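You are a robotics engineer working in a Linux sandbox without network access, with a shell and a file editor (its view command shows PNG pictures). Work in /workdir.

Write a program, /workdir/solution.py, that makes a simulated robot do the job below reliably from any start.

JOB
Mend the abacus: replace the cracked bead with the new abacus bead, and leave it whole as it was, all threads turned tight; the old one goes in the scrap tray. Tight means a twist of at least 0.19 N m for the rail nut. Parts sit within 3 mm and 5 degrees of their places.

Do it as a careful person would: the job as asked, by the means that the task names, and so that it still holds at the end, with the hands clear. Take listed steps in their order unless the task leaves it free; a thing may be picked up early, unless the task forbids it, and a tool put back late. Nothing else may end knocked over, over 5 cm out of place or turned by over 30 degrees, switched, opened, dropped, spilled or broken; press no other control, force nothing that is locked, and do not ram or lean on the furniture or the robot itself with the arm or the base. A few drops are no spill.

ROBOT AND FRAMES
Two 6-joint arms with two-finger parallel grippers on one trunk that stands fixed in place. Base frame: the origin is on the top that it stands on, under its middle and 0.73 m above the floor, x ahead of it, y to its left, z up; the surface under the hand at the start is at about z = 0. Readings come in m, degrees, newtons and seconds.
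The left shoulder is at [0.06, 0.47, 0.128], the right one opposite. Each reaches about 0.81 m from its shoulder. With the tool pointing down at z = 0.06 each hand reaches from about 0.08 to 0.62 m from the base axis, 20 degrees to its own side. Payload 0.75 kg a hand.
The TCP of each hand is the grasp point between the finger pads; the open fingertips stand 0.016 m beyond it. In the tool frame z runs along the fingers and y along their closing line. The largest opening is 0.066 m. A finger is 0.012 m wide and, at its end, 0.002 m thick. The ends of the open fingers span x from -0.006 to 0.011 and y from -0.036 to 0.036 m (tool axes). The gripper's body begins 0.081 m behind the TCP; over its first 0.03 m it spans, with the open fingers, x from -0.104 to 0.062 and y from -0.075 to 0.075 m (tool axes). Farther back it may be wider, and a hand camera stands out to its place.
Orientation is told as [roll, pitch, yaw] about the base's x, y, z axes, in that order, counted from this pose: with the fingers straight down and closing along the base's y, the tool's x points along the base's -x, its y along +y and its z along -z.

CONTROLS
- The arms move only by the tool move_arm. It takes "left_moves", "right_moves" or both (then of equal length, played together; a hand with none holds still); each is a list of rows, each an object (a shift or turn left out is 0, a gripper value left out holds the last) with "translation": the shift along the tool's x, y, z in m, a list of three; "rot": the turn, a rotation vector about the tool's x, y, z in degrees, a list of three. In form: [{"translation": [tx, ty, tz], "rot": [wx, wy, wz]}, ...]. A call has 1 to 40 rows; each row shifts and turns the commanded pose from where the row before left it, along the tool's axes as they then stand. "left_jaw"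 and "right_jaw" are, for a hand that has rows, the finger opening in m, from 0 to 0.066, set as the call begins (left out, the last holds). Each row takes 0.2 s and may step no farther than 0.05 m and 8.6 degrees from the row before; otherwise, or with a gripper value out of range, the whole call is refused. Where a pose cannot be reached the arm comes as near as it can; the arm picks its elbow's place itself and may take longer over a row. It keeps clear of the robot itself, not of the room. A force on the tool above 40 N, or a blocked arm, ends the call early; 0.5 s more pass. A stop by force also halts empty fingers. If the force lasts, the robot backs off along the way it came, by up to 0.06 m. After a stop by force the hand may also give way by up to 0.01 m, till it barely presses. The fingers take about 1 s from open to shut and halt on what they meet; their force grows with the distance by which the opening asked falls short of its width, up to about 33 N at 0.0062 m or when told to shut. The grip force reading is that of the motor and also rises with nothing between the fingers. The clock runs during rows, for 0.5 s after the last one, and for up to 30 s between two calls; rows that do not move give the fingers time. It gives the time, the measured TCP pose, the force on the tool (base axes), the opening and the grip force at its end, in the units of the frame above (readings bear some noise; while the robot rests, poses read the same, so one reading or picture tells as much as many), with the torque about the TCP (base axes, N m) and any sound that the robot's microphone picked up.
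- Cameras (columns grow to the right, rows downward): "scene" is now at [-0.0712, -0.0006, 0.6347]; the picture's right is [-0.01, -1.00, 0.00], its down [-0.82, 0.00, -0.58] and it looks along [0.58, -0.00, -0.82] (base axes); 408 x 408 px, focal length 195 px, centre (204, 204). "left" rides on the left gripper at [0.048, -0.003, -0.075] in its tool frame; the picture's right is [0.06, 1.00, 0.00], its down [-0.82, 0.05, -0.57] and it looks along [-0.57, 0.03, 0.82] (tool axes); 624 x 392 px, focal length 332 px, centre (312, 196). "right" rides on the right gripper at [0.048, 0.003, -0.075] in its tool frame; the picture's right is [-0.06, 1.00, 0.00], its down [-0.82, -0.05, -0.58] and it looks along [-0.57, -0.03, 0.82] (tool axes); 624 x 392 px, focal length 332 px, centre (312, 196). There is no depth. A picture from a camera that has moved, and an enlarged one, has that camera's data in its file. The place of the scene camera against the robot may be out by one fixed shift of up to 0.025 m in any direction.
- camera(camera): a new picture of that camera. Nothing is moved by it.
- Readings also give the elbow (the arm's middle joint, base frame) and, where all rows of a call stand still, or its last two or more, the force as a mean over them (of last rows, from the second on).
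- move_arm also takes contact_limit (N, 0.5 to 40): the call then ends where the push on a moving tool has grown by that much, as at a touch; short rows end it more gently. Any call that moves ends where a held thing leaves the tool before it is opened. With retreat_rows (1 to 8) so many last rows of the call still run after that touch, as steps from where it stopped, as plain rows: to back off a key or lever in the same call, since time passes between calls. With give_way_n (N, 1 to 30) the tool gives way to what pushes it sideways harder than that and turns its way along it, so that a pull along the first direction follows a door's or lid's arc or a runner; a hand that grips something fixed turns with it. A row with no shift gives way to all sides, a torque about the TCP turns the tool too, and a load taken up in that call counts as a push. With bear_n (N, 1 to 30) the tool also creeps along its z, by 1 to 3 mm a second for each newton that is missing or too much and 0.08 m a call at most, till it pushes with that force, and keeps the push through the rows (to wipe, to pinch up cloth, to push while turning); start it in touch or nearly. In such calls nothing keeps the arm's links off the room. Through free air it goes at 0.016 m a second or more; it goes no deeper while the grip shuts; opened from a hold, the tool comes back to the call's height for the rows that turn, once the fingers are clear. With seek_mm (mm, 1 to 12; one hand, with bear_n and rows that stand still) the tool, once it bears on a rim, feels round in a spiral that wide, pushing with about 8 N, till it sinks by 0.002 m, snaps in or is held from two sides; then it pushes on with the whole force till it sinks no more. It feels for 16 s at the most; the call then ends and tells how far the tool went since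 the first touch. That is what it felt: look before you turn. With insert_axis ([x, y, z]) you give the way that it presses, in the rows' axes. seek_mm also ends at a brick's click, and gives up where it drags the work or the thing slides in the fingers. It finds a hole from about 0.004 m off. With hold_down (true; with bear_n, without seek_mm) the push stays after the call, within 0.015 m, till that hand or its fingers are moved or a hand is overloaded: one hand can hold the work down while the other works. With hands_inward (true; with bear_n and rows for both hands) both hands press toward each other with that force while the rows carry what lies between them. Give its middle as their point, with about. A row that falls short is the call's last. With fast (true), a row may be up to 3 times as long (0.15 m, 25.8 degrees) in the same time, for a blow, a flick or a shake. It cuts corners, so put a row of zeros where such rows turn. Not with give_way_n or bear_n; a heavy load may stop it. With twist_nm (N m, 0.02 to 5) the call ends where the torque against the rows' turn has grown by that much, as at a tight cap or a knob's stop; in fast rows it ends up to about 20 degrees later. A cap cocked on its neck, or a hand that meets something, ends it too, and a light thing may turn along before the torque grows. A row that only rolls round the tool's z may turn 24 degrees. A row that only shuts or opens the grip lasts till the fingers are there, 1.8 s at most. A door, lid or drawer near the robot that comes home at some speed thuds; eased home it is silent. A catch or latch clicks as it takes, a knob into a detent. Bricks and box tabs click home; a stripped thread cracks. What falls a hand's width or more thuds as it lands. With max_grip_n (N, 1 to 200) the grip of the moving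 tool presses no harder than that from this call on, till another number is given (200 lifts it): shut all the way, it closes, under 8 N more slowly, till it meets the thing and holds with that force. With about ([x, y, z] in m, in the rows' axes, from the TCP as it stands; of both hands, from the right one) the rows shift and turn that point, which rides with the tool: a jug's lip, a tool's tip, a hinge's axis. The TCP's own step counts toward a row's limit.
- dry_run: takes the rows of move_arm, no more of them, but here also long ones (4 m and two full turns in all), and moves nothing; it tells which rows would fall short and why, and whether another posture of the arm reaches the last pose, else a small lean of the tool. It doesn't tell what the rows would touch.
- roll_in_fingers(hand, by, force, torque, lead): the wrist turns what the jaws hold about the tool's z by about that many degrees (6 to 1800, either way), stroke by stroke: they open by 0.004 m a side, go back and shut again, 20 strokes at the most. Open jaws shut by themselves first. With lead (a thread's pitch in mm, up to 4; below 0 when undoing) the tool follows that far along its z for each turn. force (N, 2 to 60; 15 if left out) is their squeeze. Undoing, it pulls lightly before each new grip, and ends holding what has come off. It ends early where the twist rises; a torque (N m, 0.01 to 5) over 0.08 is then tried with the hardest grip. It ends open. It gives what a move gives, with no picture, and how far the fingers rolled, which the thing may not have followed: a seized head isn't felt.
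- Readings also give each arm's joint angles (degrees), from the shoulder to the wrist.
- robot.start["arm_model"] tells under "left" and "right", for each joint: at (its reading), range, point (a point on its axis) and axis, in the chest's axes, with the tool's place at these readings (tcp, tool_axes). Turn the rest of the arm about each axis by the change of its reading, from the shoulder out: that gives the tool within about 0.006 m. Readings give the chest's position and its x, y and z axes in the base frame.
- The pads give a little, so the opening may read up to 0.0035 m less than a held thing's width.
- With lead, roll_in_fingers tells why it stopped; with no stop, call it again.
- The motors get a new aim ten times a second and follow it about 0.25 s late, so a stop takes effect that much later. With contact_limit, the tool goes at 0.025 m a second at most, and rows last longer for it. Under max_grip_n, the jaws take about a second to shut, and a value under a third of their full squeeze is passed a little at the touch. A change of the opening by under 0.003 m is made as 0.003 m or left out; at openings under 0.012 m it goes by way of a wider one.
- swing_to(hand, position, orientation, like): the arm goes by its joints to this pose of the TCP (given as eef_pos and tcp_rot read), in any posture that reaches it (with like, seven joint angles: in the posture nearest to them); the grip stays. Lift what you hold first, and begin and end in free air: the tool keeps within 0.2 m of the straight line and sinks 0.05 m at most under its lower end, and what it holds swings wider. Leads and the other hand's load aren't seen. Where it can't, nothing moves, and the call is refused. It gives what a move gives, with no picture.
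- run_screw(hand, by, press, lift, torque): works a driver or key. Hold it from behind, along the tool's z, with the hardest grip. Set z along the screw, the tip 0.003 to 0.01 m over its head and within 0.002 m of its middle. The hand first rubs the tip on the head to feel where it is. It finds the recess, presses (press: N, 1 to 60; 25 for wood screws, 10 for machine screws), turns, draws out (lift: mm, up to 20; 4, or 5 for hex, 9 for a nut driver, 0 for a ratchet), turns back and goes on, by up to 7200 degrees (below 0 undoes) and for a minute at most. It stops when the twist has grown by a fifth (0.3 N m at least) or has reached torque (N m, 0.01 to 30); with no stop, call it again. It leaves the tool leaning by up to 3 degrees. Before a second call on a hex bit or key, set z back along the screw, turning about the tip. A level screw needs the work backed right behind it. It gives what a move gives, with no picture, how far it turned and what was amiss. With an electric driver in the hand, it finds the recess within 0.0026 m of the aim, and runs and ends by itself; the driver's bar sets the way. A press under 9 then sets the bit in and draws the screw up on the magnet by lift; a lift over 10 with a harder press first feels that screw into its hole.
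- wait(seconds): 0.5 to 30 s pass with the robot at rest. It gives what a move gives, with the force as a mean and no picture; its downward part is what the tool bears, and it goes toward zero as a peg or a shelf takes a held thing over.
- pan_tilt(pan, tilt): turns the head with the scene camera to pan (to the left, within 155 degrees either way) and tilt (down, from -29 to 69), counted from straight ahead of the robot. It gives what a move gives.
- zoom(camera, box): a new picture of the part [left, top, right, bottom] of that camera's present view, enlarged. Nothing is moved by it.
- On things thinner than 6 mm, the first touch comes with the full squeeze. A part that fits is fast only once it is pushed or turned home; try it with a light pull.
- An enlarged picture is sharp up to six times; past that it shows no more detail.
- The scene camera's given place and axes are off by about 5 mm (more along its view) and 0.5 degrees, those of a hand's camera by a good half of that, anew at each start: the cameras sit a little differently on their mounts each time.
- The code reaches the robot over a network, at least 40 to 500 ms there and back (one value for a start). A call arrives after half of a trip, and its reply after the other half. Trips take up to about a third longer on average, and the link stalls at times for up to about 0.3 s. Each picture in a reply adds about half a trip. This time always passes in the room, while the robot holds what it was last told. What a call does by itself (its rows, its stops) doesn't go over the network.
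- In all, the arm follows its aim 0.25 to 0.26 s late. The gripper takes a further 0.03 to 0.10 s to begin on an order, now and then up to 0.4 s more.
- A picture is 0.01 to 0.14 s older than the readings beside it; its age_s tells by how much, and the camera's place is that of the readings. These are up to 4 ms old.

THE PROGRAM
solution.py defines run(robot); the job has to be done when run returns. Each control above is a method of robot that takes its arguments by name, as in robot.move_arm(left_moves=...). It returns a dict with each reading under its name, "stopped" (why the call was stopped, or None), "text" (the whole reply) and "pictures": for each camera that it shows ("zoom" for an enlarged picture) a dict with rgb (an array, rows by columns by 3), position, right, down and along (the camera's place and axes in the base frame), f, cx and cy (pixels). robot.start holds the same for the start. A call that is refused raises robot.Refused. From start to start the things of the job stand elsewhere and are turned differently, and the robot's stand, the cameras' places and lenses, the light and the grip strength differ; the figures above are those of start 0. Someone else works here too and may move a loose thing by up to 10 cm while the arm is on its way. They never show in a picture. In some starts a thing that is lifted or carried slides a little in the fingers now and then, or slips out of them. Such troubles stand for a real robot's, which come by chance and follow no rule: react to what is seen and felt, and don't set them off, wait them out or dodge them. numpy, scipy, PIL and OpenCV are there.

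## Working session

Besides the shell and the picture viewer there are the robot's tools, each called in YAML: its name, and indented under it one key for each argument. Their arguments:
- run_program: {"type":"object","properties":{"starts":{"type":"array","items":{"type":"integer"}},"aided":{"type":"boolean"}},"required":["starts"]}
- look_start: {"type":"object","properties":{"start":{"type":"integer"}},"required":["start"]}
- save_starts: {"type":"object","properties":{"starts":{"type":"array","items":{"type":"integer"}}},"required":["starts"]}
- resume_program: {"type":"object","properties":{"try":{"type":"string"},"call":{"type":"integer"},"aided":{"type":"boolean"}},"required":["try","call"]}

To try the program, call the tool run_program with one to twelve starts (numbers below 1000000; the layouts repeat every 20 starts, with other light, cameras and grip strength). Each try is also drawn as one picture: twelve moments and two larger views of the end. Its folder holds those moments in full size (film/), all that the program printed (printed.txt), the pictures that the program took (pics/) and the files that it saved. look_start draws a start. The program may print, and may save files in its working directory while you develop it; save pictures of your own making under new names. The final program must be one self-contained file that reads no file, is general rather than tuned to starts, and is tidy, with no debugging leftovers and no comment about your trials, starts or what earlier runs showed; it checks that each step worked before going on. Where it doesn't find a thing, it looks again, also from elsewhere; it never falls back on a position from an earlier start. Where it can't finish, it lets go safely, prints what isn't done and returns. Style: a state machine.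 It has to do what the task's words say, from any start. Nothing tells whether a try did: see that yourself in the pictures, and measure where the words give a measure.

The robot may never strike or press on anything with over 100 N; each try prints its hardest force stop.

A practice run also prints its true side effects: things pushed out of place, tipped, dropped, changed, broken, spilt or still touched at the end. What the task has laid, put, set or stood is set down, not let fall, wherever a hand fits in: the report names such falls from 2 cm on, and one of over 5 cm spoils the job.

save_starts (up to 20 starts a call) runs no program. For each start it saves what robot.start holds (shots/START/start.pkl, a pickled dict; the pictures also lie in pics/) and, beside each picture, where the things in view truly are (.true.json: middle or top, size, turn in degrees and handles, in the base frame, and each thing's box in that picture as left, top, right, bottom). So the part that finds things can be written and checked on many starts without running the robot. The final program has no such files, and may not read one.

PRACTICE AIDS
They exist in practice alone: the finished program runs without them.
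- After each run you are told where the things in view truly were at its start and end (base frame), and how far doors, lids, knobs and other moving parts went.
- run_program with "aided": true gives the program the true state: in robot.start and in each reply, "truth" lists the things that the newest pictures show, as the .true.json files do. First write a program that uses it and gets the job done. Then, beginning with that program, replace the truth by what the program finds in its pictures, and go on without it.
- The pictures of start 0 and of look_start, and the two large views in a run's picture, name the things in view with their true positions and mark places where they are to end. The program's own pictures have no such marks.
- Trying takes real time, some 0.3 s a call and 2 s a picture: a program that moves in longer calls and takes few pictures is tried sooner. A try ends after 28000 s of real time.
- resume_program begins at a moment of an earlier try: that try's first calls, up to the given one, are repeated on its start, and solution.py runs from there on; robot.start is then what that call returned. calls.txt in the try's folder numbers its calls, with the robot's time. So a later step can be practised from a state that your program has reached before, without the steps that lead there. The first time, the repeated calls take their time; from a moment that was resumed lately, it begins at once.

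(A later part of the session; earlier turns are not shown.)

```bash
cd /workdir; cat > tmp/ba.py <<'E'
import json,numpy as np
from scipy.optimize import least_squares
from scipy.spatial.transform import Rotation as Rot
np.set_printoptions(precision=4,suppress=True,linewidth=200)
P0=dict(bx=.045,by=.137,bz=.008,sx=.035,sy=.127,kx=.028,ky0=.08,ky1=.116,kz=.05,kx0=.0155)
names=list(P0)
def obs(P):
    g=type('g',(),P)
    z=lambda u,v:(208+(u+.5)/3-.5,100+(v+.5)/3-.5)
    return {27:[((-g.bx,-g.by,g.bz),(11,114)),((-g.bx,g.by,g.bz),(366,102)),((g.bx,g.by,g.bz),(360,188)),((-g.sx,-g.sy,g.bz),(28,128)),((-g.sx,g.sy,g.bz),(354,114)),((g.sx,g.sy,g.bz),(349,181)),
     ((0,.096,.178),(340,328)),((0,.068,.163),(282,306)),((0,.034,.163),(216,310)),((0,-.068,.163),(8,325)),((-.015,.104,.163),(353,282.5)),
     ((-g.kx,g.ky0,g.bz),z(271,73)),((-g.kx,g.ky1,g.bz),z(395,69)),((-g.kx,g.ky0,g.kz),z(277,164)),((-g.kx,g.ky1,g.kz),z(420,156)),((-g.kx0,g.ky0,g.kz),z(278,203)),((-g.kx0,g.ky1,g.kz),z(416,199))],
    37:[((-g.bx,g.by,g.bz),(258,105)),((g.bx,g.by,g.bz),(361,104)),((-g.sx,g.sy,g.bz),(270,117)),((g.sx,g.sy,g.bz),(349,116)),((0,.096,.178),(314,293)),((0,.068,.163),(313,347)),((0,.034,.163),(314,379)),
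      ((-g.kx,g.ky1,g.kz),(275,153)),((g.kx,g.ky1,g.kz),(345,153)),((-g.kx,g.ky1,g.bz),(279,131)),((g.kx,g.ky1,g.bz),(340,131)),((-g.sx,-g.sy,g.bz),(284,319))],
    40:[((-g.bx,-g.by,g.bz),(72,16)),((-g.bx,g.by,g.bz),(387,15)),((-g.sx,-g.sy,g.bz),(86,29)),((-g.sx,g.sy,g.bz),(376,27)),((0,-.096,.178),(30,162)),((0,.096,.178),(377,152)),((0,-.068,.163),(96,147)),((0,0,.163),(214,145)),((0,.034,.163),(271,143)),((0,.068,.163),(326,141))]}
cams={k:json.load(open(f'runs/005_start0/pics/{k:03d}_left.json')) for k in (27,37,40)}
O=np.array([.338,.1,0])
def res(x):
    P=dict(zip(names,x)); r=[]
    for i,(k,ob) in enumerate(obs(P).items()):
        c=cams[k]; d=x[len(names)+6*i:][:6]
        R=Rot.from_rotvec(d[3:]).as_matrix()@np.array([c['right'],c['down'],c['along']]).T; p=np.array(c['position'])+d[:3]
        for X,u in ob:
            v=R.T@(np.array(X)+O-p); r+=list(c['f']*v[:2]/v[2]+[c['cx']-.5,c['cy']-.5]-u)
    return np.array(r)
s=least_squares(res,np.r_[list(P0.values()),np.zeros(18)],x_scale=1e-3)
print(dict(zip(names,s.x.round(4).tolist())),s.fun.std()); d=s.x[len(names):].reshape(-1,6); print(d[:,:3]*1000,np.degrees(d[:,3:]))
E
python3 tmp/ba.py; python3 - <<'E'
from PIL import Image
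W=Image.new('RGB',(1800,800))
W.paste(Image.open('/workdir/runs/004_start0/pics/023_left.png').crop((210,210,410,392)).resize((880,800),Image.LANCZOS),(0,0))
W.paste(Image.open('/workdir/runs/005_start0/pics/030_zoom.png').crop((130,0,490,340)).resize((847,800),Image.LANCZOS),(900,0))
W.save('/workdir/tmp/a.png')
E
```

```text
{'bx': 0.0442, 'by': 0.1439, 'bz': -0.0037, 'sx': 0.0341, 'sy': 0.1336, 'kx': 0.0263, 'ky0': 0.0843, 'ky1': 0.1202, 'kz': 0.0497, 'kx0': 0.0142} 3.542846258322998
[[  2.0181  -4.0212  -0.7217]
 [  3.5601 -10.6328  -9.8156]
 [  0.7614  -4.3461  -3.7602]] [[ 3.5564 -1.6733 -3.6356]
 [ 6.1736 -1.7845 -3.888 ]
 [ 3.4964 -2.3712 -2.7663]]
```

View /workdir/tmp/a.png

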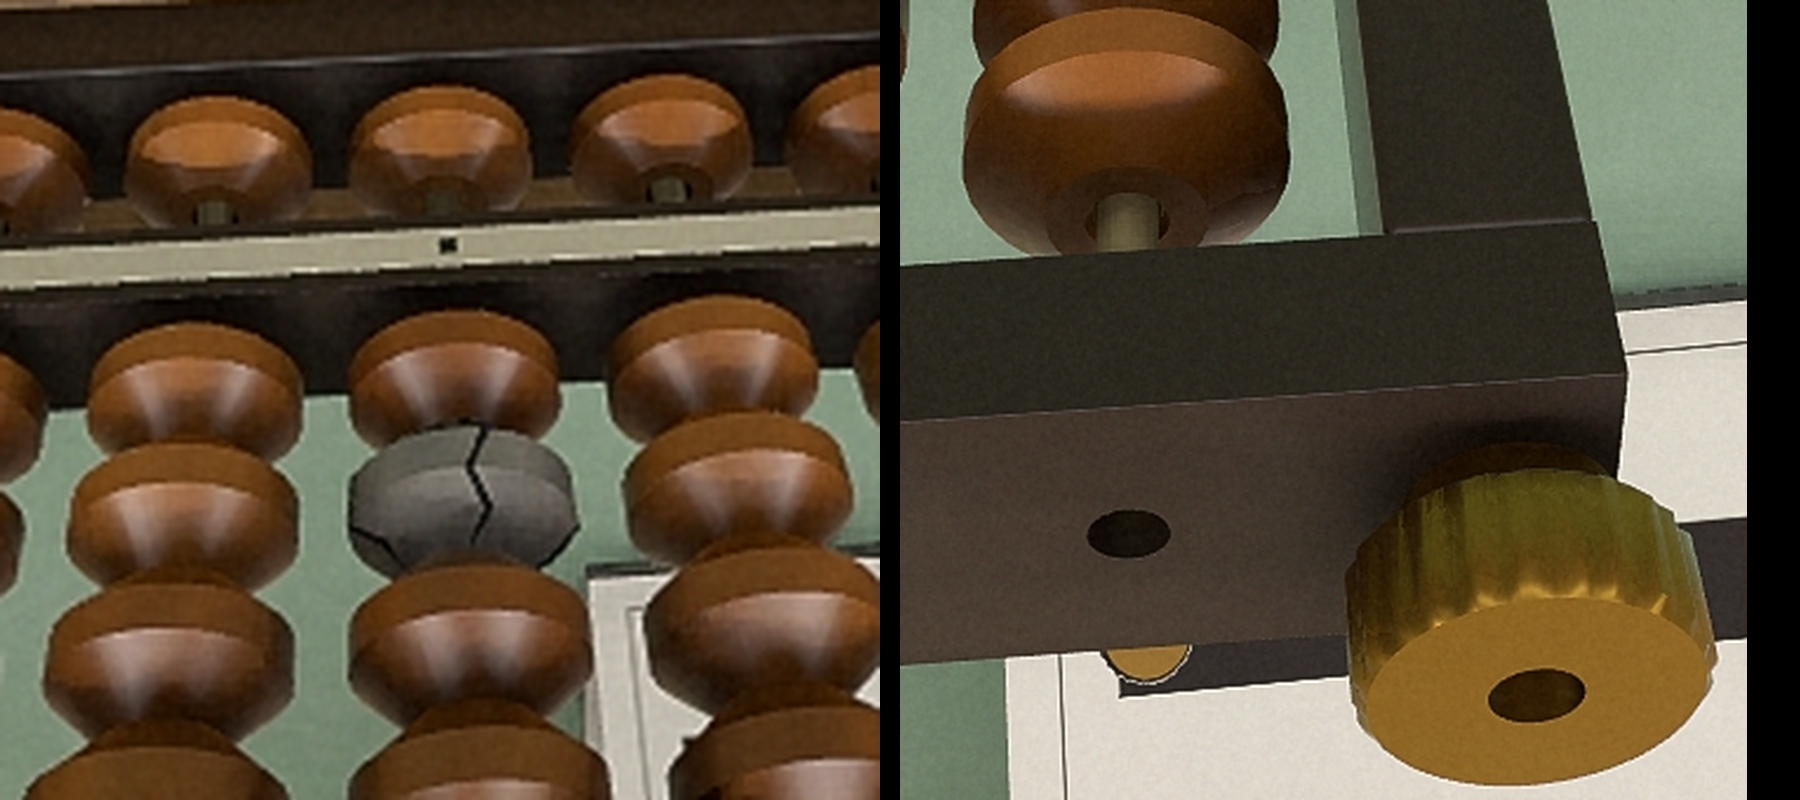

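```bash
cd /workdir; sed -i 's/((0,.068,.163),(313,347)),((0,.034,.163),(314,379))/((0,.034,.163),(313,347)),((0,.0,.163),(314,379))/' tmp/ba.py; echo 'print(s.fun.reshape(-1,2).round(1).tolist())' >> tmp/ba.py; python3 tmp/ba.py
```

```text
{'bx': 0.0442, 'by': 0.1397, 'bz': 0.0069, 'sx': 0.0342, 'sy': 0.1304, 'kx': 0.0269, 'ky0': 0.0827, 'ky1': 0.1171, 'kz': 0.0567, 'kx0': 0.0153} 0.5467166480365069
[[ 0.557  -0.9349 -4.9567]
 [ 2.8559 -1.3005  1.9232]
 [-0.6899 -2.7204 -5.0148]] [[ 2.8278 -3.1239 -4.1677]
 [ 3.9668 -2.0542 -3.8936]
 [ 3.0937 -2.9141 -2.864 ]]
[[-0.8, 1.5], [0.4, -0.4], [-1.7, 0.6], [1.4, -1.3], [0.3, -0.5], [0.6, -0.2], [0.2, 0.6], [0.3, -0.4], [-0.3, 0.2], [-0.2, -0.5], [0.3, 0.2], [-0.5, 0.0], [-1.1, -0.3], [0.1, -0.1], [-0.3, 0.4], [0.3, 0.4], [0.2, -0.4], [-0.2, 0.9], [-0.2, 1.0], [0.1, -0.6], [-0.3, -0.3], [-0.1, 0.1], [0.4, -0.1], [-0.5, 0.3], [-0.0, 0.1], [0.6, -0.7], [0.4, -0.0], [-0.3, -0.6], [-0.0, -0.1], [-1.3, 0.4], [0.7, 0.3], [0.4, -0.1], [0.4, 0.3], [0.7, 0.1], [-0.1, 0.1], [0.0, 0.3], [-0.5, -0.9], [-0.5, -0.4], [0.3, 0.2]]
```

```bash
cd /workdir; df -h . | tail -1; free -g | head -2; mkdir -p src; cat > src/a_geom.py <<'E'
import cv2
import numpy as np
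from scipy import ndimage
from scipy.spatial.transform import Rotation


def pose(p=(0, 0, 0), R=None):
    T = np.eye(4)
    T[:3, 3] = p
    if R is not None:
        T[:3, :3] = R
    return T


def inv(T):
    return pose(-T[:3, :3].T @ T[:3, 3], T[:3, :3].T)


def apply(T, X):
    return np.asarray(X, float) @ T[:3, :3].T + T[:3, 3]


def rot(v):
    return cv2.Rodrigues(np.asarray(v, float))[0]


def rotvec(R):
    return Rotation.from_matrix(R).as_rotvec()


def unit(v):
    return v / (np.linalg.norm(v, axis=-1, keepdims=True) + 1e-12)


def nudged(T, d):
    """T shifted by d[:3] and turned by d[3:] about its own origin, both in the outer axes."""
    return pose(T[:3, 3] + d[:3], rot(d[3:]) @ T[:3, :3])


def gap(A, B):
    """The nudge that takes B to A."""
    return np.r_[A[:3, 3] - B[:3, 3], rotvec(A[:3, :3] @ B[:3, :3].T)]
E
cat > tmp/fing.py <<'E'
import pickle,numpy as np,glob,sys
exec(open('src/a_geom.py').read())
from scipy.optimize import least_squares
np.set_printoptions(precision=4,suppress=True,linewidth=200)
R0=np.diag([-1.,1,-1])
def rp(r,h): return pose(r[h+'_eef_pos'], Rotation.from_euler('xyz',r[h+'_tcp_rot'],degrees=True).as_matrix()@R0)
data=[]; Ms={'left':[],'right':[]}
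for d in sorted(glob.glob('runs/005_*')):
    B,L=pickle.load(open(d+'/log.pkl','rb'))
    for i,(n,k,r,pc) in enumerate(L):
        if n=='move_arm': last=r
        if n=='camera' and 4<i<19:
            h=k['camera']; c=pc[h]
            Ms[h].append(inv(rp(last,h))@pose(c['position'],np.array([c['right'],c['down'],c['along']]).T))
            data.append((d,h,last[h+'_width'],c))
for h in Ms: print(h,np.mean(Ms[h],0),np.std(Ms[h],0)[:3,3])
print([x[2] for x in data[:10]], data[0][3]['f'])
# colour constancy
for d,h,w,c in data[:60:1]:
    if w>0.06 or w<0.005: print(d,h,w,np.median(c['rgb'][20:110,150:480].reshape(-1,3),0), c['rgb'][330:360,:].reshape(-1,3).min(0))
pickle.dump(data,open('tmp/fing.pkl','wb'))
E
python3 tmp/fing.py
```

```text
/dev/vda        252G  1.5G   80G   2% /
               total        used        free      shared  buff/cache   available
Mem:               3           0           3           0           0           3
left [[ 0.0597 -0.8168 -0.5738  0.0475]
 [ 0.9982  0.0488  0.0343 -0.003 ]
 [-0.     -0.5748  0.8183 -0.0762]
 [ 0.      0.      0.      1.    ]] [0.0003 0.0003 0.0002]
right [[-0.06   -0.817  -0.5736  0.0478]
 [ 0.9982 -0.049  -0.0345  0.0027]
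 [ 0.0001 -0.5746  0.8184 -0.0759]
 [ 0.      0.      0.      1.    ]] [0.0004 0.0004 0.0002]
[0.0661, 0.0661, 0.0449, 0.0449, 0.0281, 0.0281, 0.0119, 0.0119, 0.0, 0.0] 332.5
runs/005_start0 left 0.0661 [131. 149. 124.] [8 5 0]
runs/005_start0 right 0.0661 [122. 141. 121.] [10 13  8]
runs/005_start0 left 0.0 [124. 142. 118.] [1 0 0]
runs/005_start0 right 0.0 [134. 155. 133.] [0 0 0]
runs/005_start12 left 0.0661 [111. 125. 109.] [2 8 0]
runs/005_start12 right 0.0661 [120. 136. 114.] [13 12  9]
runs/005_start12 left 0.0 [113. 128. 111.] [0 0 0]
runs/005_start12 right 0.0 [124. 140. 118.] [5 4 2]
runs/005_start3 left 0.0661 [171. 199. 183.] [27 25  1]
runs/005_start3 right 0.0661 [122. 147. 134.] [13 13 14]
runs/005_start3 left 0.0 [170. 197. 181.] [6 5 5]
runs/005_start3 right 0.0 [128. 153. 140.] [4 6 6]
runs/005_start4 left 0.0659 [129. 147. 121.] [24 23 18]
runs/005_start4 right 0.0659 [175. 196. 165.] [31 30 22]
runs/005_start4 left 0.0 [133. 153. 126.] [13 11  8]
runs/005_start4 right 0.0 [158. 177. 149.] [0 0 0]
runs/005_start6 left 0.066 [ 98. 121. 112.] [ 5 13  9]
runs/005_start6 right 0.066 [117. 136. 116.] [11 13 10]
runs/005_start6 left 0.0 [126. 155. 145.] [8 9 9]
runs/005_start6 right 0.0 [120. 138. 119.] [6 5 4]
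runs/005_start9 left 0.066 [116. 140. 122.] [14 14 13]
runs/005_start9 right 0.066 [136. 150. 126.] [10 11  0]
runs/005_start9 left 0.0 [117. 142. 124.] [0 0 0]
runs/005_start9 right 0.0 [142. 157. 133.] [0 0 0]
```

```bash
cd /workdir; cat > tmp/fing2.py <<'E'
import pickle,numpy as np,glob,sys
exec(open('src/a_geom.py').read())
from scipy.optimize import least_squares
np.set_printoptions(precision=4,suppress=True,linewidth=200)
data=pickle.load(open('tmp/fing.pkl','rb'))
def mount(h):
    s=1 if h=='left' else -1
    r=unit(np.array([.06*s,.9982,0])); a=unit(np.array([-.5737,.0345*s,.8184])); a=unit(a-r*(a@r))
    return pose([.0476,-.0028*s,-.076],np.array([r,np.cross(a,r),a]).T)
M=mount('left'); f=332.5
ray=lambda u: M[:3,:3]@np.array([(u[0]-311.5)/f,(u[1]-195.5)/f,1])
a={'A':[(202,128),(60,166)],'B':[(204,129),(208,157)],'C':[(208,157),(120,391)]}
b={'A':[(266,131),(61,207)],'B':[(270,131),(271,160)],'C':[(271,160),(218,391)]}
L0=[]
for k in a:
    n=np.cross(ray(b[k][0]),ray(b[k][1])); ob=M[:3,3]+[0,.014,0]; oa=M[:3,3]+[0,.033,0]
    P=[(oa+ray(u)*((ob-oa)@n)/(ray(u)@n))*[1,-1,1] for u in a[k]]; print(k,P); L0.append(P)
L0=np.array(L0)
keys=sorted({(d,h) for d,h,w,c in data})
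ts=np.linspace(.1,.9,14)
def pts(L,w,side):
    P=(L[:,0,None]+(L[:,1]-L[:,0])[:,None]*ts[None,:,None]).reshape(-1,3); T=np.repeat(L[:,1]-L[:,0],len(ts),0)
    S=np.array([1,side,1]); return (P+[0,w/2,0])*S,T*S
def proj(Mm,X):
    v=apply(inv(Mm),X); return f*v[:,:2]/v[:,2:]+[311.5,195.5]
def unpack(x): return L0+x[:18].reshape(3,2,3),{k:nudged(mount(k[1]),x[18+6*i:24+6*i]) for i,k in enumerate(keys)}
x=np.zeros(18+6*len(keys))
use=[q for q in data if q[2]>0.02]
for it,R in enumerate((20,10,5,3,3)):
    L,Ms=unpack(x); ob=[]
    for d,h,w,c in use:
        g=c['rgb'].astype(np.float32).mean(2)
        for side in (1,-1):
            P,T=pts(L,w,side); u=proj(Ms[d,h],P); t=unit(proj(Ms[d,h],P+T*1e-3)-u); n=np.c_[t[:,1],-t[:,0]]
            inside=proj(Ms[d,h],np.array([[0,side*(w/2+.006),-.005]]))[0]
            n*=np.sign(((u-inside)*n).sum(1))[:,None]
            s=np.arange(-R-3,R+3.01,.25); q=u[:,None]+n[:,None]*s[None,:,None]
            pr=ndimage.map_coordinates(g,[q[...,1],q[...,0]],order=1,mode='nearest'); dv=ndimage.gaussian_filter1d(pr,4,axis=1,order=1)*4
            j=dv[:,12:-12].argmax(1)+12; i=np.arange(len(j)); y0,y1,y2=dv[i,j-1],dv[i,j],dv[i,j+1]
            e=u+n*(s[j]+.25*np.clip(.5*(y0-y2)/(y0-2*y1+y2-1e-9),-1,1))[:,None]; ok=(y1>8)&(u[:,1]<385)&(u[:,0]>5)&(u[:,0]<619)
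            ob.append((d,h,w,side,e,ok))
    def res(x):
        L,Ms=unpack(x); r=[]
        for d,h,w,side,e,ok in ob:
            P,T=pts(L,w,side); u=proj(Ms[d,h],P); t=unit(proj(Ms[d,h],P+T*1e-3)-u); r.append((((e-u)*np.c_[t[:,1],-t[:,0]]).sum(1))[ok])
        return np.r_[np.concatenate(r)/.5,x[:18]/.003*.1,(x[18:].reshape(-1,6)/([.0015]*3+[.005]*3)).ravel()]
    s=least_squares(res,x,x_scale=1e-3,loss='soft_l1',max_nfev=15); x=s.x; print(R,np.median(abs(s.fun))*.5*1.48)
L,Ms=unpack(x); print(L*1000); d=x[18:].reshape(-1,6)
for k,v in zip(keys,d): print(k,v[:3]*1000,np.degrees(v[3:]))
print(d.mean(0)[:3]*1000,d.std(0)[:3]*1000,np.degrees(d.std(0)[3:]))
E
python3 tmp/fing2.py
```

```text
A [array([0.0044, 0.0005, 0.0185]), array([ 0.0119,  0.0171, -0.0192])]
B [array([ 0.0064, -0.0016,  0.0135]), array([-0.0024, -0.0019,  0.0129])]
C [array([-0.0025, -0.0018,  0.0131]), array([-0.0236,  0.0033, -0.0446])]
20 0.4180414543967188
10 0.18745244171407424
5 0.1873414826015874
3 0.18468720124143634
3 0.18437420818786474
[[[  6.6979   0.0032  18.7359]
  [ 14.3109  16.4169 -19.0645]]

 [[  6.3327  -0.0244  14.3609]
  [ -2.5033  -0.1815  13.9368]]

 [[ -2.3827  -0.0459  13.1942]
  [-23.5464   5.8771 -44.3258]]]
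('runs/005_start0', 'left') [ 1.0333 -1.667   0.0739] [-0.2959 -0.1266  0.2679]
('runs/005_start0', 'right') [ 0.5614 -0.61   -2.2175] [ 0.3243 -0.214   0.155 ]
('runs/005_start12', 'left') [-0.3979 -1.6932  1.2509] [-0.1403 -0.0831 -0.1621]
('runs/005_start12', 'right') [ 1.3831  0.8957 -0.4653] [ 0.0331  0.0692 -0.0794]
('runs/005_start3', 'left') [ 1.781  -2.6586 -1.337 ] [-0.3319 -0.1791 -0.1395]
('runs/005_start3', 'right') [-0.8201 -0.7074  4.0118] [-0.1444 -0.1666  0.0605]
('runs/005_start4', 'left') [-2.7728 -0.3668  1.5777] [-0.1726  0.1414 -0.3722]
('runs/005_start4', 'right') [-3.1319 -0.4262 -0.4787] [-0.1296  0.0509  0.0045]
('runs/005_start6', 'left') [1.3372 1.0639 2.6445] [-0.0464  0.2084 -0.2756]
('runs/005_start6', 'right') [-1.4442  1.5093  1.3587] [0.3091 0.0001 0.098 ]
('runs/005_start9', 'left') [ 1.7768 -2.1098 -4.5711] [-0.0047  0.2215 -0.381 ]
('runs/005_start9', 'right') [-1.087   0.1156 -2.4467] [0.2653 0.0788 0.0247]
[-0.1484 -0.5545 -0.0499] [1.6519 1.2546 2.2912] [0.2141 0.1457 0.1975]
```

```bash
cd /workdir
cat > src/b_vision.py <<'E'


# ---------------------------------------------------------------- shapes
TABLE, DARK, WOOD, BEAD, BRASS, PALE, HOLE, HIDDEN = range(8)
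TINT = np.array([[125, 148, 125], [55, 46, 42], [185, 145, 95], [140, 75, 28],
                 [165, 118, 25], [125, 122, 112], [20, 15, 10], [0, 0, 0]], float)
KIND = np.array([0, 1, 2, 2, 2, 3, 1, 3])      # green, dark, warm, anything

DIM = dict(board_x=.044, board_y=.14, board_z=.008, screw_x=.034, screw_y=.13, screw_r=.0035,
           block_x=.027, block_y0=.083, block_y1=.117, block_z=.057, post_y=.088, frame_y=.104, frame_x=.015,
           bead_r=.0145, bead_flat=.007, bead_band=.0025, bead_hole=.0036, rod_r=.0025, rod_top=.159, rod_tip=.0013, rod_cone=.004,
           stud_r=.003, stud_top=.174, stud_tip=.002, stud_cone=.002, rail_hole=.0033, stud_hole=.0037,
           nut_r=.0128, nut_top=.012, nut_boss=.0095, nut_neck=.004, nut_cham=.001, nut_hole=.0037, nut_h=.015,
           rail_z=.149, rail_h=.014, bead_h=.017, beam_z=.065, stud_y=.096, pitch=.034)


class Shape:
    """Boxes and turned solids with upright axes, and the edges that they show."""

    def __init__(self):
        self.boxes, self.bands, self.lines, self.rings = [], [], [], []

    def box(self, a, b, material):
        lo, hi = np.minimum(a, b), np.maximum(a, b)
        self.boxes.append([*lo, *hi, material])
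        for k in range(3):
            for pick in ((0, 0), (0, 1), (1, 0), (1, 1)):
                p = np.where(np.insert(pick, k, 0), hi, lo)
                self.lines.append([p, np.where(np.arange(3) == k, hi, p)])
        return self

    def lathe(self, at, profile, material):
        x, y, z = at
        for (r0, z0), (r1, z1) in zip(profile, profile[1:]):
            self.bands.append([x, y, r0, r1, z + z0, z + z1, material])
        self.rings += [[x, y, z + h, r] for r, h in profile if r > 0]
        return self

    def spot(self, at, radius, material):
        return self.lathe(at, [(radius, 2e-5), (0, 2e-5)], material)

    def bead(self, at, material=BEAD, hole=True):
        g = DIM
        h = g['bead_h']
        self.lathe(at, [(0, 0), (g['bead_flat'], 0), (g['bead_r'], h / 2 - g['bead_band']), (g['bead_r'], h / 2 + g['bead_band']),
                        (g['bead_flat'], h), (0, h)], material)
        return self.spot(np.add(at, (0, 0, h)), g['bead_hole'], HOLE) if hole else self

    def nut(self, at):
        g = DIM
        h = g['nut_h']
        self.lathe(at, [(0, 0), (g['nut_boss'], 0), (g['nut_boss'], g['nut_neck']), (g['nut_r'], g['nut_neck']),
                        (g['nut_r'], h - g['nut_cham']), (g['nut_top'], h), (0, h)], BRASS)
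        return self.spot(np.add(at, (0, 0, h)), g['nut_hole'], HOLE)

    def rail(self, at):
        g = DIM
        top = np.add(at, (0, 0, g['rail_h']))
        half = np.array([g['frame_x'], g['frame_y'], 0])
        self.box(np.subtract(at, half), top + half, DARK)
        for k in range(-2, 3):
            self.spot(top + (0, k * g['pitch'], 0), g['rail_hole'], HOLE)
        for side in (-1, 1):
            self.spot(top + (0, side * g['stud_y'], 0), g['stud_hole'], HOLE)
        return self

    def cast(self, eye, rays):
        """How far along each ray from the eye the shape is met, and the material there."""
        hits, materials = [np.full((len(rays), 1), np.inf)], [[TABLE]]
        with np.errstate(divide='ignore', invalid='ignore'):
            if self.boxes:
                B = np.array(self.boxes)
                a, b = ((B[None, :, k:k + 3] - eye) / rays[:, None] for k in (0, 3))
                enter, leave = np.minimum(a, b).max(2), np.maximum(a, b).min(2)
                hits.append(np.where((enter < leave) & (enter > 0), enter, np.inf))
                materials.append(B[:, 6])
            if self.bands:
                B = np.array(self.bands)
                flat = B[:, 4] == B[:, 5]
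                dx, dy, dz = rays.T[:, :, None]
                x, y, r0, r1, z0, z1, material = B[flat].T
                t = (z0 - eye[2]) / dz
                r = np.hypot(eye[0] - x + t * dx, eye[1] - y + t * dy)
                hits.append(np.where(((r - r0) * (r - r1) <= 0) & (t > 0), t, np.inf))
                materials.append(material)
                x, y, r0, r1, z0, z1, material = B[~flat].T
                slope = (r1 - r0) / (z1 - z0)
                ex, ey, er = eye[0] - x, eye[1] - y, r0 + slope * (eye[2] - z0)
                a = dx * dx + dy * dy - (slope * dz) ** 2
                b = ex * dx + ey * dy - er * slope * dz
                t = (-b - np.sqrt(b * b - a * (ex * ex + ey * ey - er * er))) / a
                z = eye[2] + t * dz
                hits.append(np.where(((z - z0) * (z - z1) <= 0) & (t > 0), t, np.inf))
                materials.append(material)
        hits = np.hstack(hits)
        first = hits.argmin(1)
        return hits[np.arange(len(rays)), first], np.concatenate(materials).astype(int)[first]

    def outline(self, eye, step):
        """Points on edges and contours, about the angle `step` apart as seen from the eye, with their tangents."""
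        lines, points, tangents = list(self.lines), [], []
        for x, y, r0, r1, z0, z1, _ in self.bands:
            away = np.hypot(eye[0] - x, eye[1] - y) + 1e-9
            c = 2 if z0 == z1 else (r0 + (r1 - r0) * (eye[2] - z0) / (z1 - z0)) / away
            if abs(c) < 1:
                for a in np.arctan2(eye[1] - y, eye[0] - x) + np.array([-1, 1]) * np.arccos(c):
                    lines.append([np.array([x + r * np.cos(a), y + r * np.sin(a), z]) for r, z in ((r0, z0), (r1, z1))])
        for a, b in lines:
            n = min(int(np.arccos(min(1, unit(a - eye) @ unit(b - eye))) / step / 1.5), 120)
            points.append(a + (b - a) * ((np.arange(n) + .5) / max(n, 1))[:, None])
            tangents.append(np.tile(unit(b - a), (n, 1)))
        for x, y, z, r in self.rings:
            n = int(np.clip(6.3 * r / np.linalg.norm(eye - (x, y, z)) / step, 8, 120))
            a = np.arange(n) * 2 * np.pi / n
            points.append(np.c_[x + r * np.cos(a), y + r * np.sin(a), np.full(n, z)])
            tangents.append(np.c_[-np.sin(a), np.cos(a), 0 * a])
        return np.vstack(points), np.vstack(tangents)


def abacus_shape(columns, rail, nuts):
    """The abacus in its stand; `columns` lists the beads over the beam, rod by rod, from below."""
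    g, s = DIM, Shape()
    s.box((-g['board_x'], -g['board_y'], 0), (g['board_x'], g['board_y'], g['board_z']), WOOD)
    s.box((-g['frame_x'], -g['post_y'], g['board_z']), (g['frame_x'], g['post_y'], .024), DARK)
    s.box((-.012, -g['post_y'], .053), (.012, g['post_y'], g['beam_z']), HIDDEN)
    for side in (-1, 1):
        s.box((-g['frame_x'], side * g['post_y'], g['board_z']), (g['frame_x'], side * g['frame_y'], g['rail_z']), DARK)
        s.box((-g['frame_x'], side * g['frame_y'], g['board_z']), (g['frame_x'], side * g['block_y1'], g['block_z']), WOOD)
        for face in (-1, 1):
            s.box((face * g['frame_x'], side * g['block_y0'], g['board_z']), (face * g['block_x'], side * g['block_y1'], g['block_z']), WOOD)
            s.spot((face * g['screw_x'], side * g['screw_y'], g['board_z']), g['screw_r'], HIDDEN)
        s.lathe((0, side * g['stud_y'], 0), [(g['stud_r'], g['rail_z']), (g['stud_r'], g['stud_top'] - g['stud_cone']), (g['stud_tip'], g['stud_top']), (0, g['stud_top'])], PALE)
        if side in nuts:
            s.nut((0, side * g['stud_y'], g['rail_z'] + g['rail_h']))
    for k, column in enumerate(columns):
        y = (k - 2) * g['pitch']
        s.lathe((0, y, 0), [(g['rod_r'], .024), (g['rod_r'], g['rod_top'] - g['rod_cone']), (g['rod_tip'], g['rod_top']), (0, g['rod_top'])], PALE)
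        s.bead((0, y, .024), hole=False)
        for level, material in enumerate(column):
            s.bead((0, y, g['beam_z'] + level * g['bead_h']), material, hole=False)
    return s.rail((0, 0, g['rail_z'])) if rail else s


# ---------------------------------------------------------------- pictures
FINGER_EDGES = np.array([[[6.70, 0, 18.74], [14.31, 16.42, -19.06]],
                         [[6.33, 0, 14.36], [-2.50, -.18, 13.94]],
                         [[-2.38, -.05, 13.19], [-23.55, 5.88, -44.33]]]) / 1000


def step(x, width):
    return 1 / (1 + np.exp(np.clip(-x / width, -30, 30)))


class Picture:
    """One picture with its lens; points are given in the camera's axes."""

    def __init__(self, shot, table=None):
        self.rgb = shot['rgb'].astype(np.float32)
        self.f, self.centre = shot['f'], np.array([shot['cx'], shot['cy']]) - .5
        U, _, V = np.linalg.svd(np.array([shot['right'], shot['down'], shot['along']]).T)
        self.told = pose(shot['position'], U @ V)
        self.size = np.array(self.rgb.shape[1::-1])
        self.blind = np.zeros(self.rgb.shape[:2], np.uint8)
        self.table = self.table_colour() if table is None else table
        logs = np.log((cv2.GaussianBlur(self.rgb, (0, 0), 1) + 6) / (self.table + 6)).astype(np.float32)
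        self.light, self.red, self.blue = logs[..., 1], logs[..., 0] - logs[..., 1], logs[..., 2] - logs[..., 1]
        warm = step(self.red - self.blue - .58, .06) * step(self.light + self.red + 1.0, .1) * step(-self.blue - .1, .04)
        green = step(.11 - self.red, .02) * step(self.light + .75, .1)
        dark = (1 - warm) * (1 - green) * step(-.3 - self.light, .1)
        self.kinds = np.dstack([green + .6 * (1 - green) * (1 - warm) * (1 - dark), dark, warm, 0 * warm + .5])

    def table_colour(self):
        c = self.rgb[::4, ::4].reshape(-1, 3) + 1
        c = c[c[:, 1] > 60]
        red = np.log(c[:, 0] / c[:, 1])
        return np.median(c[red < np.percentile(red, 5) + .06], 0)

    def pixels(self, X):
        return self.f * X[..., :2] / np.maximum(X[..., 2:], 1e-3) + self.centre

    def rays(self, u):
        u = np.asarray(u, float)
        return unit(np.concatenate([(u - self.centre) / self.f, np.ones_like(u[..., :1])], -1))

    def shows(self, u, margin=3):
        inside = ((u > margin) & (u < self.size - 1 - margin)).all(-1)
        k = np.clip(u, 0, self.size - 1).astype(int)
        return inside & (self.blind[k[..., 1], k[..., 0]] == 0)

    def colours(self, u):
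        u = np.asarray(u, np.float32)
        return cv2.remap(self.rgb, u[..., 0], u[..., 1], cv2.INTER_LINEAR, borderMode=cv2.BORDER_REPLICATE)

    def hide_fingers(self, mount, width):
        (a0, a1), (b0, b1), (c0, c1) = FINGER_EDGES
        for side in (-1, 1):
            corners = np.array([a1, b0, b1, c1, c1 + (0, 0, -.015), (.02, .05, -.06), (.022, .045, -.045)])
            u = self.pixels(apply(inv(mount), (corners + (0, width / 2, 0)) * (1, side, 1)))
            cv2.fillPoly(self.blind, [np.round(u).astype(np.int32)], 1)
        self.blind = cv2.dilate(self.blind, np.ones((3, 3), np.uint8), iterations=int(self.f / 332 * 2 + 3))

    def edges(self, u, normals, contrast, reach):
        """Offsets along the normals to the edges that have the given colour steps (any step where that is zero)."""
        offsets = np.arange(-reach - 3, reach + 3.1, .5)
        grid = u[:, None] + normals[:, None] * offsets[:, None]
        along = normals[:, None, ::-1] * (1, -1)
        profile = sum(self.colours(grid + k * along) for k in (-1, 0, 1)) / 3
        slope = ndimage.gaussian_filter1d(profile, 1.8, axis=1, order=1) * 2
        signed = np.abs(contrast).sum(1) > 0
        strength = np.where(signed[:, None], (slope * unit(contrast)[:, None]).sum(2), np.linalg.norm(slope, axis=2))
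        before, middle, after = strength[:, 5:-7], strength[:, 6:-6], strength[:, 7:-5]
        peaks = np.where((middle >= before) & (middle > after), np.minimum(middle, 25 + .1 * middle), 0)
        at = np.arange(len(u)), (peaks * np.exp(-.7 * (offsets[6:-6] / reach) ** 2)).argmax(1)
        fine = .25 * (before[at] - after[at]) / (before[at] - 2 * middle[at] + after[at] - 1e-6)
        return offsets[6:-6][at[1]] + np.clip(fine, -.25, .25), peaks[at]


# ---------------------------------------------------------------- fitting shapes to pictures
def trace(bodies, eye, rays):
    """The nearest of the (shape, pose) bodies along each ray: distance, material and body."""
    hits = [shape.cast(apply(inv(T), eye), rays @ T[:3, :3]) for shape, T in bodies]
    depth, material = np.array([h[0] for h in hits]), np.array([h[1] for h in hits])
    first = depth.argmin(0)
    at = first, np.arange(len(rays))
    return depth[at], material[at], first


def pixel_rates(pic, X, pivot, axes):
    """How the pixels of points X move as their body is nudged about the pivot along the given axes."""
    J = np.zeros((len(X), 2, 3))
    J[:, 0, 0] = J[:, 1, 1] = 1
    J[:, :, 2] = -X[:, :2] / X[:, 2:]
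    J *= pic.f / X[:, 2, None, None]
    return np.concatenate([J @ axes, np.cross((X - pivot)[:, None], J) @ axes], 2)


class Fit:
    """The pose of a shape in a camera's axes, drawn from its picture and from a guess of known spread.

    The spread is told for shifts along and turns about the shape's own axes, the turns going about `pivot`."""

    def __init__(self, pic, shape, guess, spread, others=(), pivot=(0, 0, 0), creases=False):
        self.pic, self.shape, self.others, self.creases = pic, shape, list(others), creases
        self.spread, self.pivot, self.axes = np.asarray(spread, float), apply(guess, pivot), guess[:3, :3]
        self.guess, self.T, self.offset = guess, guess, np.zeros(6)
        self.share, self.count, self.information = 0, 0, np.diag(self.spread ** -2)

    def set(self, offset):
        self.offset = offset
        R = rot(self.axes @ offset[3:])
        self.T = pose(self.pivot - R @ self.pivot + self.axes @ offset[:3], R) @ self.guess

    def rates(self, X):
        return pixel_rates(self.pic, X, self.pivot + self.axes @ self.offset[:3], self.axes)

    def seen(self, u):
        return trace([(self.shape, self.T)] + self.others, np.zeros(3), self.pic.rays(u))

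    def visible_edges(self, spacing):
        """Visible edge points in the shape's axes, their normals in the picture and the colour steps across them."""
        pic = self.pic
        points, tangents = self.shape.outline(inv(self.T)[:3, 3], spacing / pic.f)
        X = apply(self.T, points)
        u = pic.pixels(X)
        normals = unit(pic.pixels(apply(self.T, points + 1e-5 * tangents)) - u)[:, ::-1] * (1, -1)
        keep = np.flatnonzero(pic.shows(u) & (X[:, 2] > .02))
        depth, _, _ = self.seen(u[keep])
        keep = keep[depth > np.linalg.norm(X[keep], axis=1) - 2e-4]
        points, u, normals = points[keep], u[keep], normals[keep]
        (_, a, _), (_, b, _) = self.seen(u - 1.5 * normals), self.seen(u + 1.5 * normals)
        keep = (a != HIDDEN) & (b != HIDDEN) & ((a != b) | (self.creases & (a != TABLE)))
        return points[keep], normals[keep], (TINT[b] - TINT[a])[keep]

    def search(self, scales=(10, 5, 2.5)):
        """Coarse stage: lay the shape's green, dark and warm regions over those of the picture."""
        pic, chance = self.pic, np.random.default_rng(0)
        cloud = np.diag(self.spread ** 2)
        for scale in scales:
            points, normals, _ = self.visible_edges(6)
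            if len(points) < 12:
                break
            pick = chance.integers(len(points), size=500)
            u = pic.pixels(apply(self.T, points[pick])) + normals[pick] * scale * chance.choice([-1.5, -.8, .8, 1.5], (500, 1))
            depth, material, body = self.seen(u)
            depth = np.where(np.isfinite(depth), depth, np.linalg.norm(apply(self.T, points[pick]), axis=1))
            keep = (body == 0) & pic.shows(u)
            if keep.sum() < 20:
                break
            u, kind = u[keep], KIND[material[keep]]
            J = self.rates(pic.rays(u) * depth[keep, None]).astype(np.float32)
            maps = cv2.GaussianBlur(np.where(pic.blind[..., None], .5, pic.kinds).astype(np.float32), (0, 0), scale * .4)
            maps[[0, -1]] = maps[:, [0, -1]] = .5
            best = np.zeros(6)
            for _ in range(3):
                tries = chance.multivariate_normal(best, cloud, 1500)
                tries[0] = best
                v = np.clip(u[..., None] + J @ tries.T.astype(np.float32) + .5, 0, pic.size[:, None] - 1).astype(int)
                score = maps[v[:, 1], v[:, 0], kind[:, None]].mean(0) - .003 * (((self.offset + tries) / self.spread) ** 2).sum(1)
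                elite = tries[np.argsort(-score)[:50]]
                best, cloud = elite[:8].mean(0), 1.5 * np.cov(elite.T)
            self.set(self.offset + best)
            cloud = 2 * cloud + np.diag((.03 * self.spread) ** 2)
        return self

    def refine(self, reaches=(5, 3, 2)):
        """Fine stage: pull the shape's edges onto those of the picture."""
        pic = self.pic
        for reach in reaches:
            points, normals, contrast = self.visible_edges(4)
            if len(points) < 12:
                self.share = self.count = 0
                break
            u = pic.pixels(apply(self.T, points))
            offsets, strength = pic.edges(u, normals, contrast, reach)
            found, trust = u + normals * offsets[:, None], np.clip((strength - 2) / 8, 0, 1)
            for _ in range(6):
                X = apply(self.T, points)
                miss = ((found - pic.pixels(X)) * normals).sum(1)
                J = (self.rates(X) * normals[..., None]).sum(1)
                weight = trust / (1 + (miss / (.25 * reach)) ** 2)
                self.information = (J.T * weight) @ J + np.diag(self.spread ** -2)
                self.set(self.offset + np.linalg.solve(self.information, (J.T * weight) @ miss - self.offset / self.spread ** 2))
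            good = (np.abs(miss) < 1.2) & (trust > .1)
            self.share, self.count = good.mean(), good.sum()
            self.debug = points, normals, found, trust, good
        return self


def nominal_mount(hand):
    side = 1 if hand == 'left' else -1
    right, along = unit(np.array([.06 * side, .9982, 0])), np.array([-.5737, .0345 * side, .8184])
    along = unit(along - right * (along @ right))
    return pose((.0476, -.0028 * side, -.076), np.array([right, np.cross(along, right), along]).T)


def fit_mount(nominal, views):
    """The camera's true pose on the hand, from the fingers' edges in (picture, opening) views, and the share of edges found."""
    spread = np.array([.002] * 3 + [.005] * 3)
    a, b = FINGER_EDGES[:, 0, None], FINGER_EDGES[:, 1, None]
    points = (a + (b - a) * np.linspace(.1, .9, 14)[:, None]).reshape(-1, 3)
    tangents = np.repeat(b - a, 14, 1).reshape(-1, 3)
    offset = np.zeros(6)
    for reach in (22, 12, 6, 3, 3):
        rows = []
        T = inv(nudged(nominal, offset))
        for pic, width in views:
            for side in (-1, 1):
                place = lambda P: apply(T, (P + (0, width / 2, 0)) * (1, side, 1))
                X = place(points)
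                u = pic.pixels(X)
                normals = unit(pic.pixels(place(points + 1e-3 * tangents)) - u)[:, ::-1] * (1, -1)
                normals *= np.sign(((u - pic.pixels(place(np.array([0, .006, -.005])))) * normals).sum(1))[:, None]
                miss, strength = pic.edges(u, normals, np.ones((len(u), 3)), reach)
                J = -(pixel_rates(pic, X, np.zeros(3), T[:3, :3]) * normals[..., None]).sum(1)
                rows.append(np.c_[J, miss, strength > 12][pic.shows(u)])
        rows = np.vstack(rows)
        J, miss, trust = rows[:, :6], rows[:, 6], rows[:, 7]
        change = np.zeros(6)
        for k in range(12):
            weight = 4 * trust / (1 + ((miss - J @ change) / max(.5, reach * .7 ** k)) ** 2)
            change = np.linalg.solve((J.T * weight) @ J + np.diag(spread ** -2), (J.T * weight) @ miss - offset / spread ** 2)
        offset += change
    return nudged(nominal, offset), np.mean(trust * (np.abs(miss) < 1))
E
cat > tmp/t1.py <<'E'
import pickle,glob,json,time,sys
exec(open('src/a_geom.py').read()+open('src/b_vision.py').read())
from PIL import Image
np.set_printoptions(precision=2,suppress=True,linewidth=200)
def load(f):
    c=json.load(open(f[:-4]+'.json')); c['rgb']=np.array(Image.open(f).convert('RGB')); return c
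def draw(pic,fits,sc=1):
    im=cv2.resize(np.where(pic.blind[...,None],pic.rgb*.6+[0,0,60],pic.rgb).astype(np.uint8),None,fx=sc,fy=sc,interpolation=cv2.INTER_CUBIC)
    for F in fits:
        if not hasattr(F,'debug'): continue
        P,n,fo,tr,good=F.debug; u=pic.pixels(apply(F.T,P))
        for a,g in zip(u,good): cv2.circle(im,tuple(np.round((a+.5)*sc-.5).astype(int).tolist()),sc//2,(0,255,255) if g else (255,0,255),-1)
    return im
def tile(ims,cols,out='tmp/a.png'):
    h=max(i.shape[0] for i in ims); w=max(i.shape[1] for i in ims); W=np.zeros((h*((len(ims)+cols-1)//cols),w*cols,3),np.uint8)
    for k,i in enumerate(ims): W[k//cols*h:k//cols*h+i.shape[0],k%cols*w:k%cols*w+i.shape[1]]=i
    Image.fromarray(W).save(out)
COL=[[BEAD]*4 for k in range(5)]; COL[2][1]=HIDDEN
if __name__=='__main__':
  out=[]
  for d in sys.argv[1:]:
    d='runs/'+d; B,L=pickle.load(open(d+'/log.pkl','rb')); A=pose([B[0],B[1],0]); ims=[]
    mounts={}
    for h in ('left','right'):
        fs=sorted(glob.glob(d+f'/pics/*_{h}.png'))[:4 if '004' in d else 2]
        mounts[h],sh=fit_mount(nominal_mount(h),[(Picture(load(f)),.066) for f in fs]); g=gap(mounts[h],nominal_mount(h)); print(h,g[:3]*1000,np.degrees(g[3:]),sh)
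    for f in sorted(glob.glob(d+'/pics/*.png')):
        h=f[:-4].split('_')[-1]
        if h not in mounts or ('005' in d and 0<int(f.split('/')[-1][:3])<25): continue
        pic=Picture(load(f)); pic.hide_fingers(mounts[h],.066); t=time.time()
        tool=pic.told@inv(nominal_mount(h)); G=inv(tool@mounts[h])@A
        F=Fit(pic,abacus_shape(COL,True,(-1,1)),G,[.005]*3+[.05]*3,pivot=apply(inv(A),pic.told[:3,3])).search().refine()
        g=gap(A@inv(F.T)@inv(mounts[h]),tool)
        print(f[-13:],tool[:3,3]*1000,'%.2f %4d %.1fs'%(F.share,F.count,time.time()-t),g[:3]*1000,np.degrees(g[3:]))
        if F.count>50: ims.append(draw(pic,[F])); out.append((f,h,mounts[h],F.T,F.share,F.count,A))
    tile(ims,3,'tmp/%s.png'%d[5:])
  pickle.dump(out,open('tmp/fits.pkl','wb'))
E
python3 tmp/t1.py 004_start0 005_start0 004_start4 004_start3
```

```text
left [ 1.04 -1.7   0.13] [-0.31 -0.16  0.28] 0.8898809523809523
right [ 0.53 -0.58 -2.23] [ 0.32 -0.2   0.16] 0.9047619047619048
/000_left.png [305.82 177.84 259.48] 0.83  260 0.4s [ 3.42  0.7  -1.26] [ 3.19 -2.74 -2.87]
000_right.png [284.17 -41.97 257.53] 0.87  238 0.3s [-7.18  1.09  3.24] [4.04 3.07 2.68]
002_right.png [ 199.51 -298.74  276.54] 0.00    0 0.0s [ 0.  0. -0.] [-0.  0. -0.]
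/004_left.png [336.87 196.08 272.3 ] 0.82  176 0.3s [ 2.6   0.78 -1.  ] [ 3.39 -2.48 -2.6 ]
/006_left.png [338.69 193.91 214.58] 0.78  236 0.3s [ 3.19  1.28 -1.11] [ 3.41 -2.48 -3.43]
/009_left.png [338.33 195.42 214.51] 0.76  257 0.4s [ 4.05  1.11 -2.87] [ 3.35 -2.39 -3.43]
/011_left.png [337.89 102.   215.58] 0.67  190 0.4s [ 3.11  2.2  -3.13] [ 2.9  -2.75 -2.86]
/014_left.png [337.35 101.31 216.18] 0.74  310 0.4s [ 2.46 -0.2  -2.52] [ 2.88 -2.75 -2.93]
/017_left.png [338.06 100.88 216.03] 0.90  233 0.3s [ 2.95 -0.65 -3.06] [ 3.33 -3.2  -2.99]
/021_left.png [220.5   98.91 213.1 ] 0.82  394 0.4s [ 4.04  0.56 -1.23] [ 2.01 -3.31 -3.64]
/023_left.png [219.54 100.94 117.3 ] 0.66  341 0.4s [ 3.17 -0.49 -2.72] [ 2.11 -3.59 -4.65]
/026_left.png [201.42 347.65 297.97] 0.57   50 0.3s [ 4.   -5.24 -0.11] [ 0.7  -2.26 -3.33]
030_right.png [218.7    1.12 205.95] 0.78  266 0.3s [-9.58  2.89  4.45] [3.52 3.74 1.61]
left [ 1.03 -1.71  0.12] [-0.31 -0.15  0.28] 0.8452380952380952
right [ 0.53 -0.62 -2.22] [ 0.31 -0.2   0.14] 0.9404761904761905
/000_left.png [305.82 177.84 259.48] 0.83  260 0.4s [ 3.42  0.7  -1.27] [ 3.18 -2.75 -2.88]
000_right.png [284.17 -41.97 257.53] 0.87  238 0.3s [-7.18  1.1   3.24] [4.03 3.07 2.66]
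/027_left.png [234.32 182.92 193.71] 0.78  306 0.4s [ 4.2   0.67 -0.61] [ 2.73 -2.97 -3.92]
/033_left.png [236.73 299.67 117.26] 0.74  183 0.4s [-2.28  5.55 -3.35] [ 3.59 -3.12 -4.29]
/035_left.png [285.4  300.36 244.09] 0.88  283 0.4s [2.82 6.76 0.42] [ 3.8  -2.3  -3.16]
/037_left.png [333.92 271.73 213.42] 0.78  188 0.3s [ 4.01  3.99 -0.33] [ 4.15 -1.9  -3.61]
/040_left.png [288.45 152.02 272.44] 0.87  330 0.4s [ 3.71  0.3  -1.78] [ 2.95 -2.98 -2.72]
left [-2.78 -0.42  1.48] [-0.19  0.16 -0.37] 0.9404761904761905
right [-3.12 -0.43 -0.54] [-0.14  0.05 -0.01] 0.9255952380952381
/000_left.png [281.77  62.22 282.13] 0.78  169 0.4s [ 1.26 -3.08 -1.36] [ 1.99 -3.34 -0.48]
000_right.png [ 311.94 -164.29  258.69] 0.80   86 0.3s [-0.22 -4.07  1.07] [ 0.32  1.31 -0.75]
002_right.png [ 200.02 -297.2   277.01] 0.90   47 0.3s [-4.16 -5.73  5.05] [-0.15  0.65 -0.61]
/004_left.png [288.83  91.9  266.1 ] 0.78  142 0.3s [ 2.82 -2.49 -0.97] [ 2.22 -3.3  -1.05]
/006_left.png [288.03  93.42 210.91] 0.68  142 0.3s [ 2.74 -2.09 -0.88] [ 2.29 -3.78 -2.  ]
/009_left.png [288.16  94.56 211.3 ] 0.77  266 0.4s [ 4.22 -1.17 -1.87] [ 2.27 -3.52 -1.91]
/011_left.png [288.72   0.98 215.82] 0.66  184 0.4s [ 0.56  0.43 -2.23] [ 1.28 -3.68 -0.49]
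/014_left.png [288.2    0.   215.04] 0.70  264 0.4s [-0.12 -2.99 -2.52] [ 1.71 -3.46 -0.56]
/017_left.png [289.57  -1.62 211.8 ] 0.81  217 0.4s [ 0.54 -3.35 -2.71] [ 1.92 -3.74 -0.62]
/023_left.png [199.79 348.13 297.47] 0.83   25 0.3s [4.34 3.23 1.58] [ 3.92 -3.19 -1.02]
026_right.png [287.56 -99.05 206.34] 0.70  213 0.4s [-0.17 -3.55  0.85] [ 0.08  1.3  -0.85]
028_right.png [287.43 -98.58 206.13] 0.82  277 0.4s [ 0.66 -4.39  1.02] [-0.48  1.17 -0.9 ]
030_right.png [170.62 -94.23 204.27] 0.84  278 0.4s [-1.36 -3.48  1.55] [-0.13  0.97 -0.97]
left [ 1.74 -2.72 -1.33] [-0.35 -0.14 -0.15] 0.9047619047619048
right [-0.83 -0.63  3.98] [-0.12 -0.15  0.08] 0.9464285714285714
/000_left.png [275.46 365.58 344.71] 0.00    0 0.0s [-0. -0. -0.] [0. 0. 0.]
000_right.png [ 300.78 -469.71  324.06] 0.00    0 0.0s [-0.  0. -0.] [-0. -0. -0.]
002_right.png [ 202.36 -299.94  276.84] 0.00    0 0.0s [-0.  0. -0.] [ 0. -0.  0.]
/004_left.png [189.72 245.62 276.51] 0.74  314 0.4s [-11.39  -2.79   1.8 ] [-3.42  3.13 -4.68]
/006_left.png [189.09 245.81 221.19] 0.69  290 0.4s [-11.13  -3.01   2.03] [-3.53  3.15 -3.78]
/009_left.png [188.11 246.15 220.54] 0.72  259 0.4s [-9.83 -1.83  2.25] [-3.19  3.68 -3.66]
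/011_left.png [188.54 154.52 217.79] 0.72  191 0.3s [-8.52 -0.7   0.86] [-2.97  4.15 -3.65]
/015_left.png [188.15 152.8  217.46] 0.67  329 0.4s [-10.08  -1.51   1.82] [-2.9   3.61 -3.72]
/017_left.png [188.2  152.64 217.71] 0.64  171 0.3s [-8.53 -4.    1.63] [-2.19  4.14 -3.72]
/021_left.png [188.85  57.54 206.48] 0.62  112 0.3s [-6.23 -0.53  0.67] [-0.51  4.63 -3.73]
/025_left.png [201.51 349.13 298.8 ] 0.80  215 0.3s [-9.12 -4.37  1.67] [-4.54  2.21 -5.09]
```

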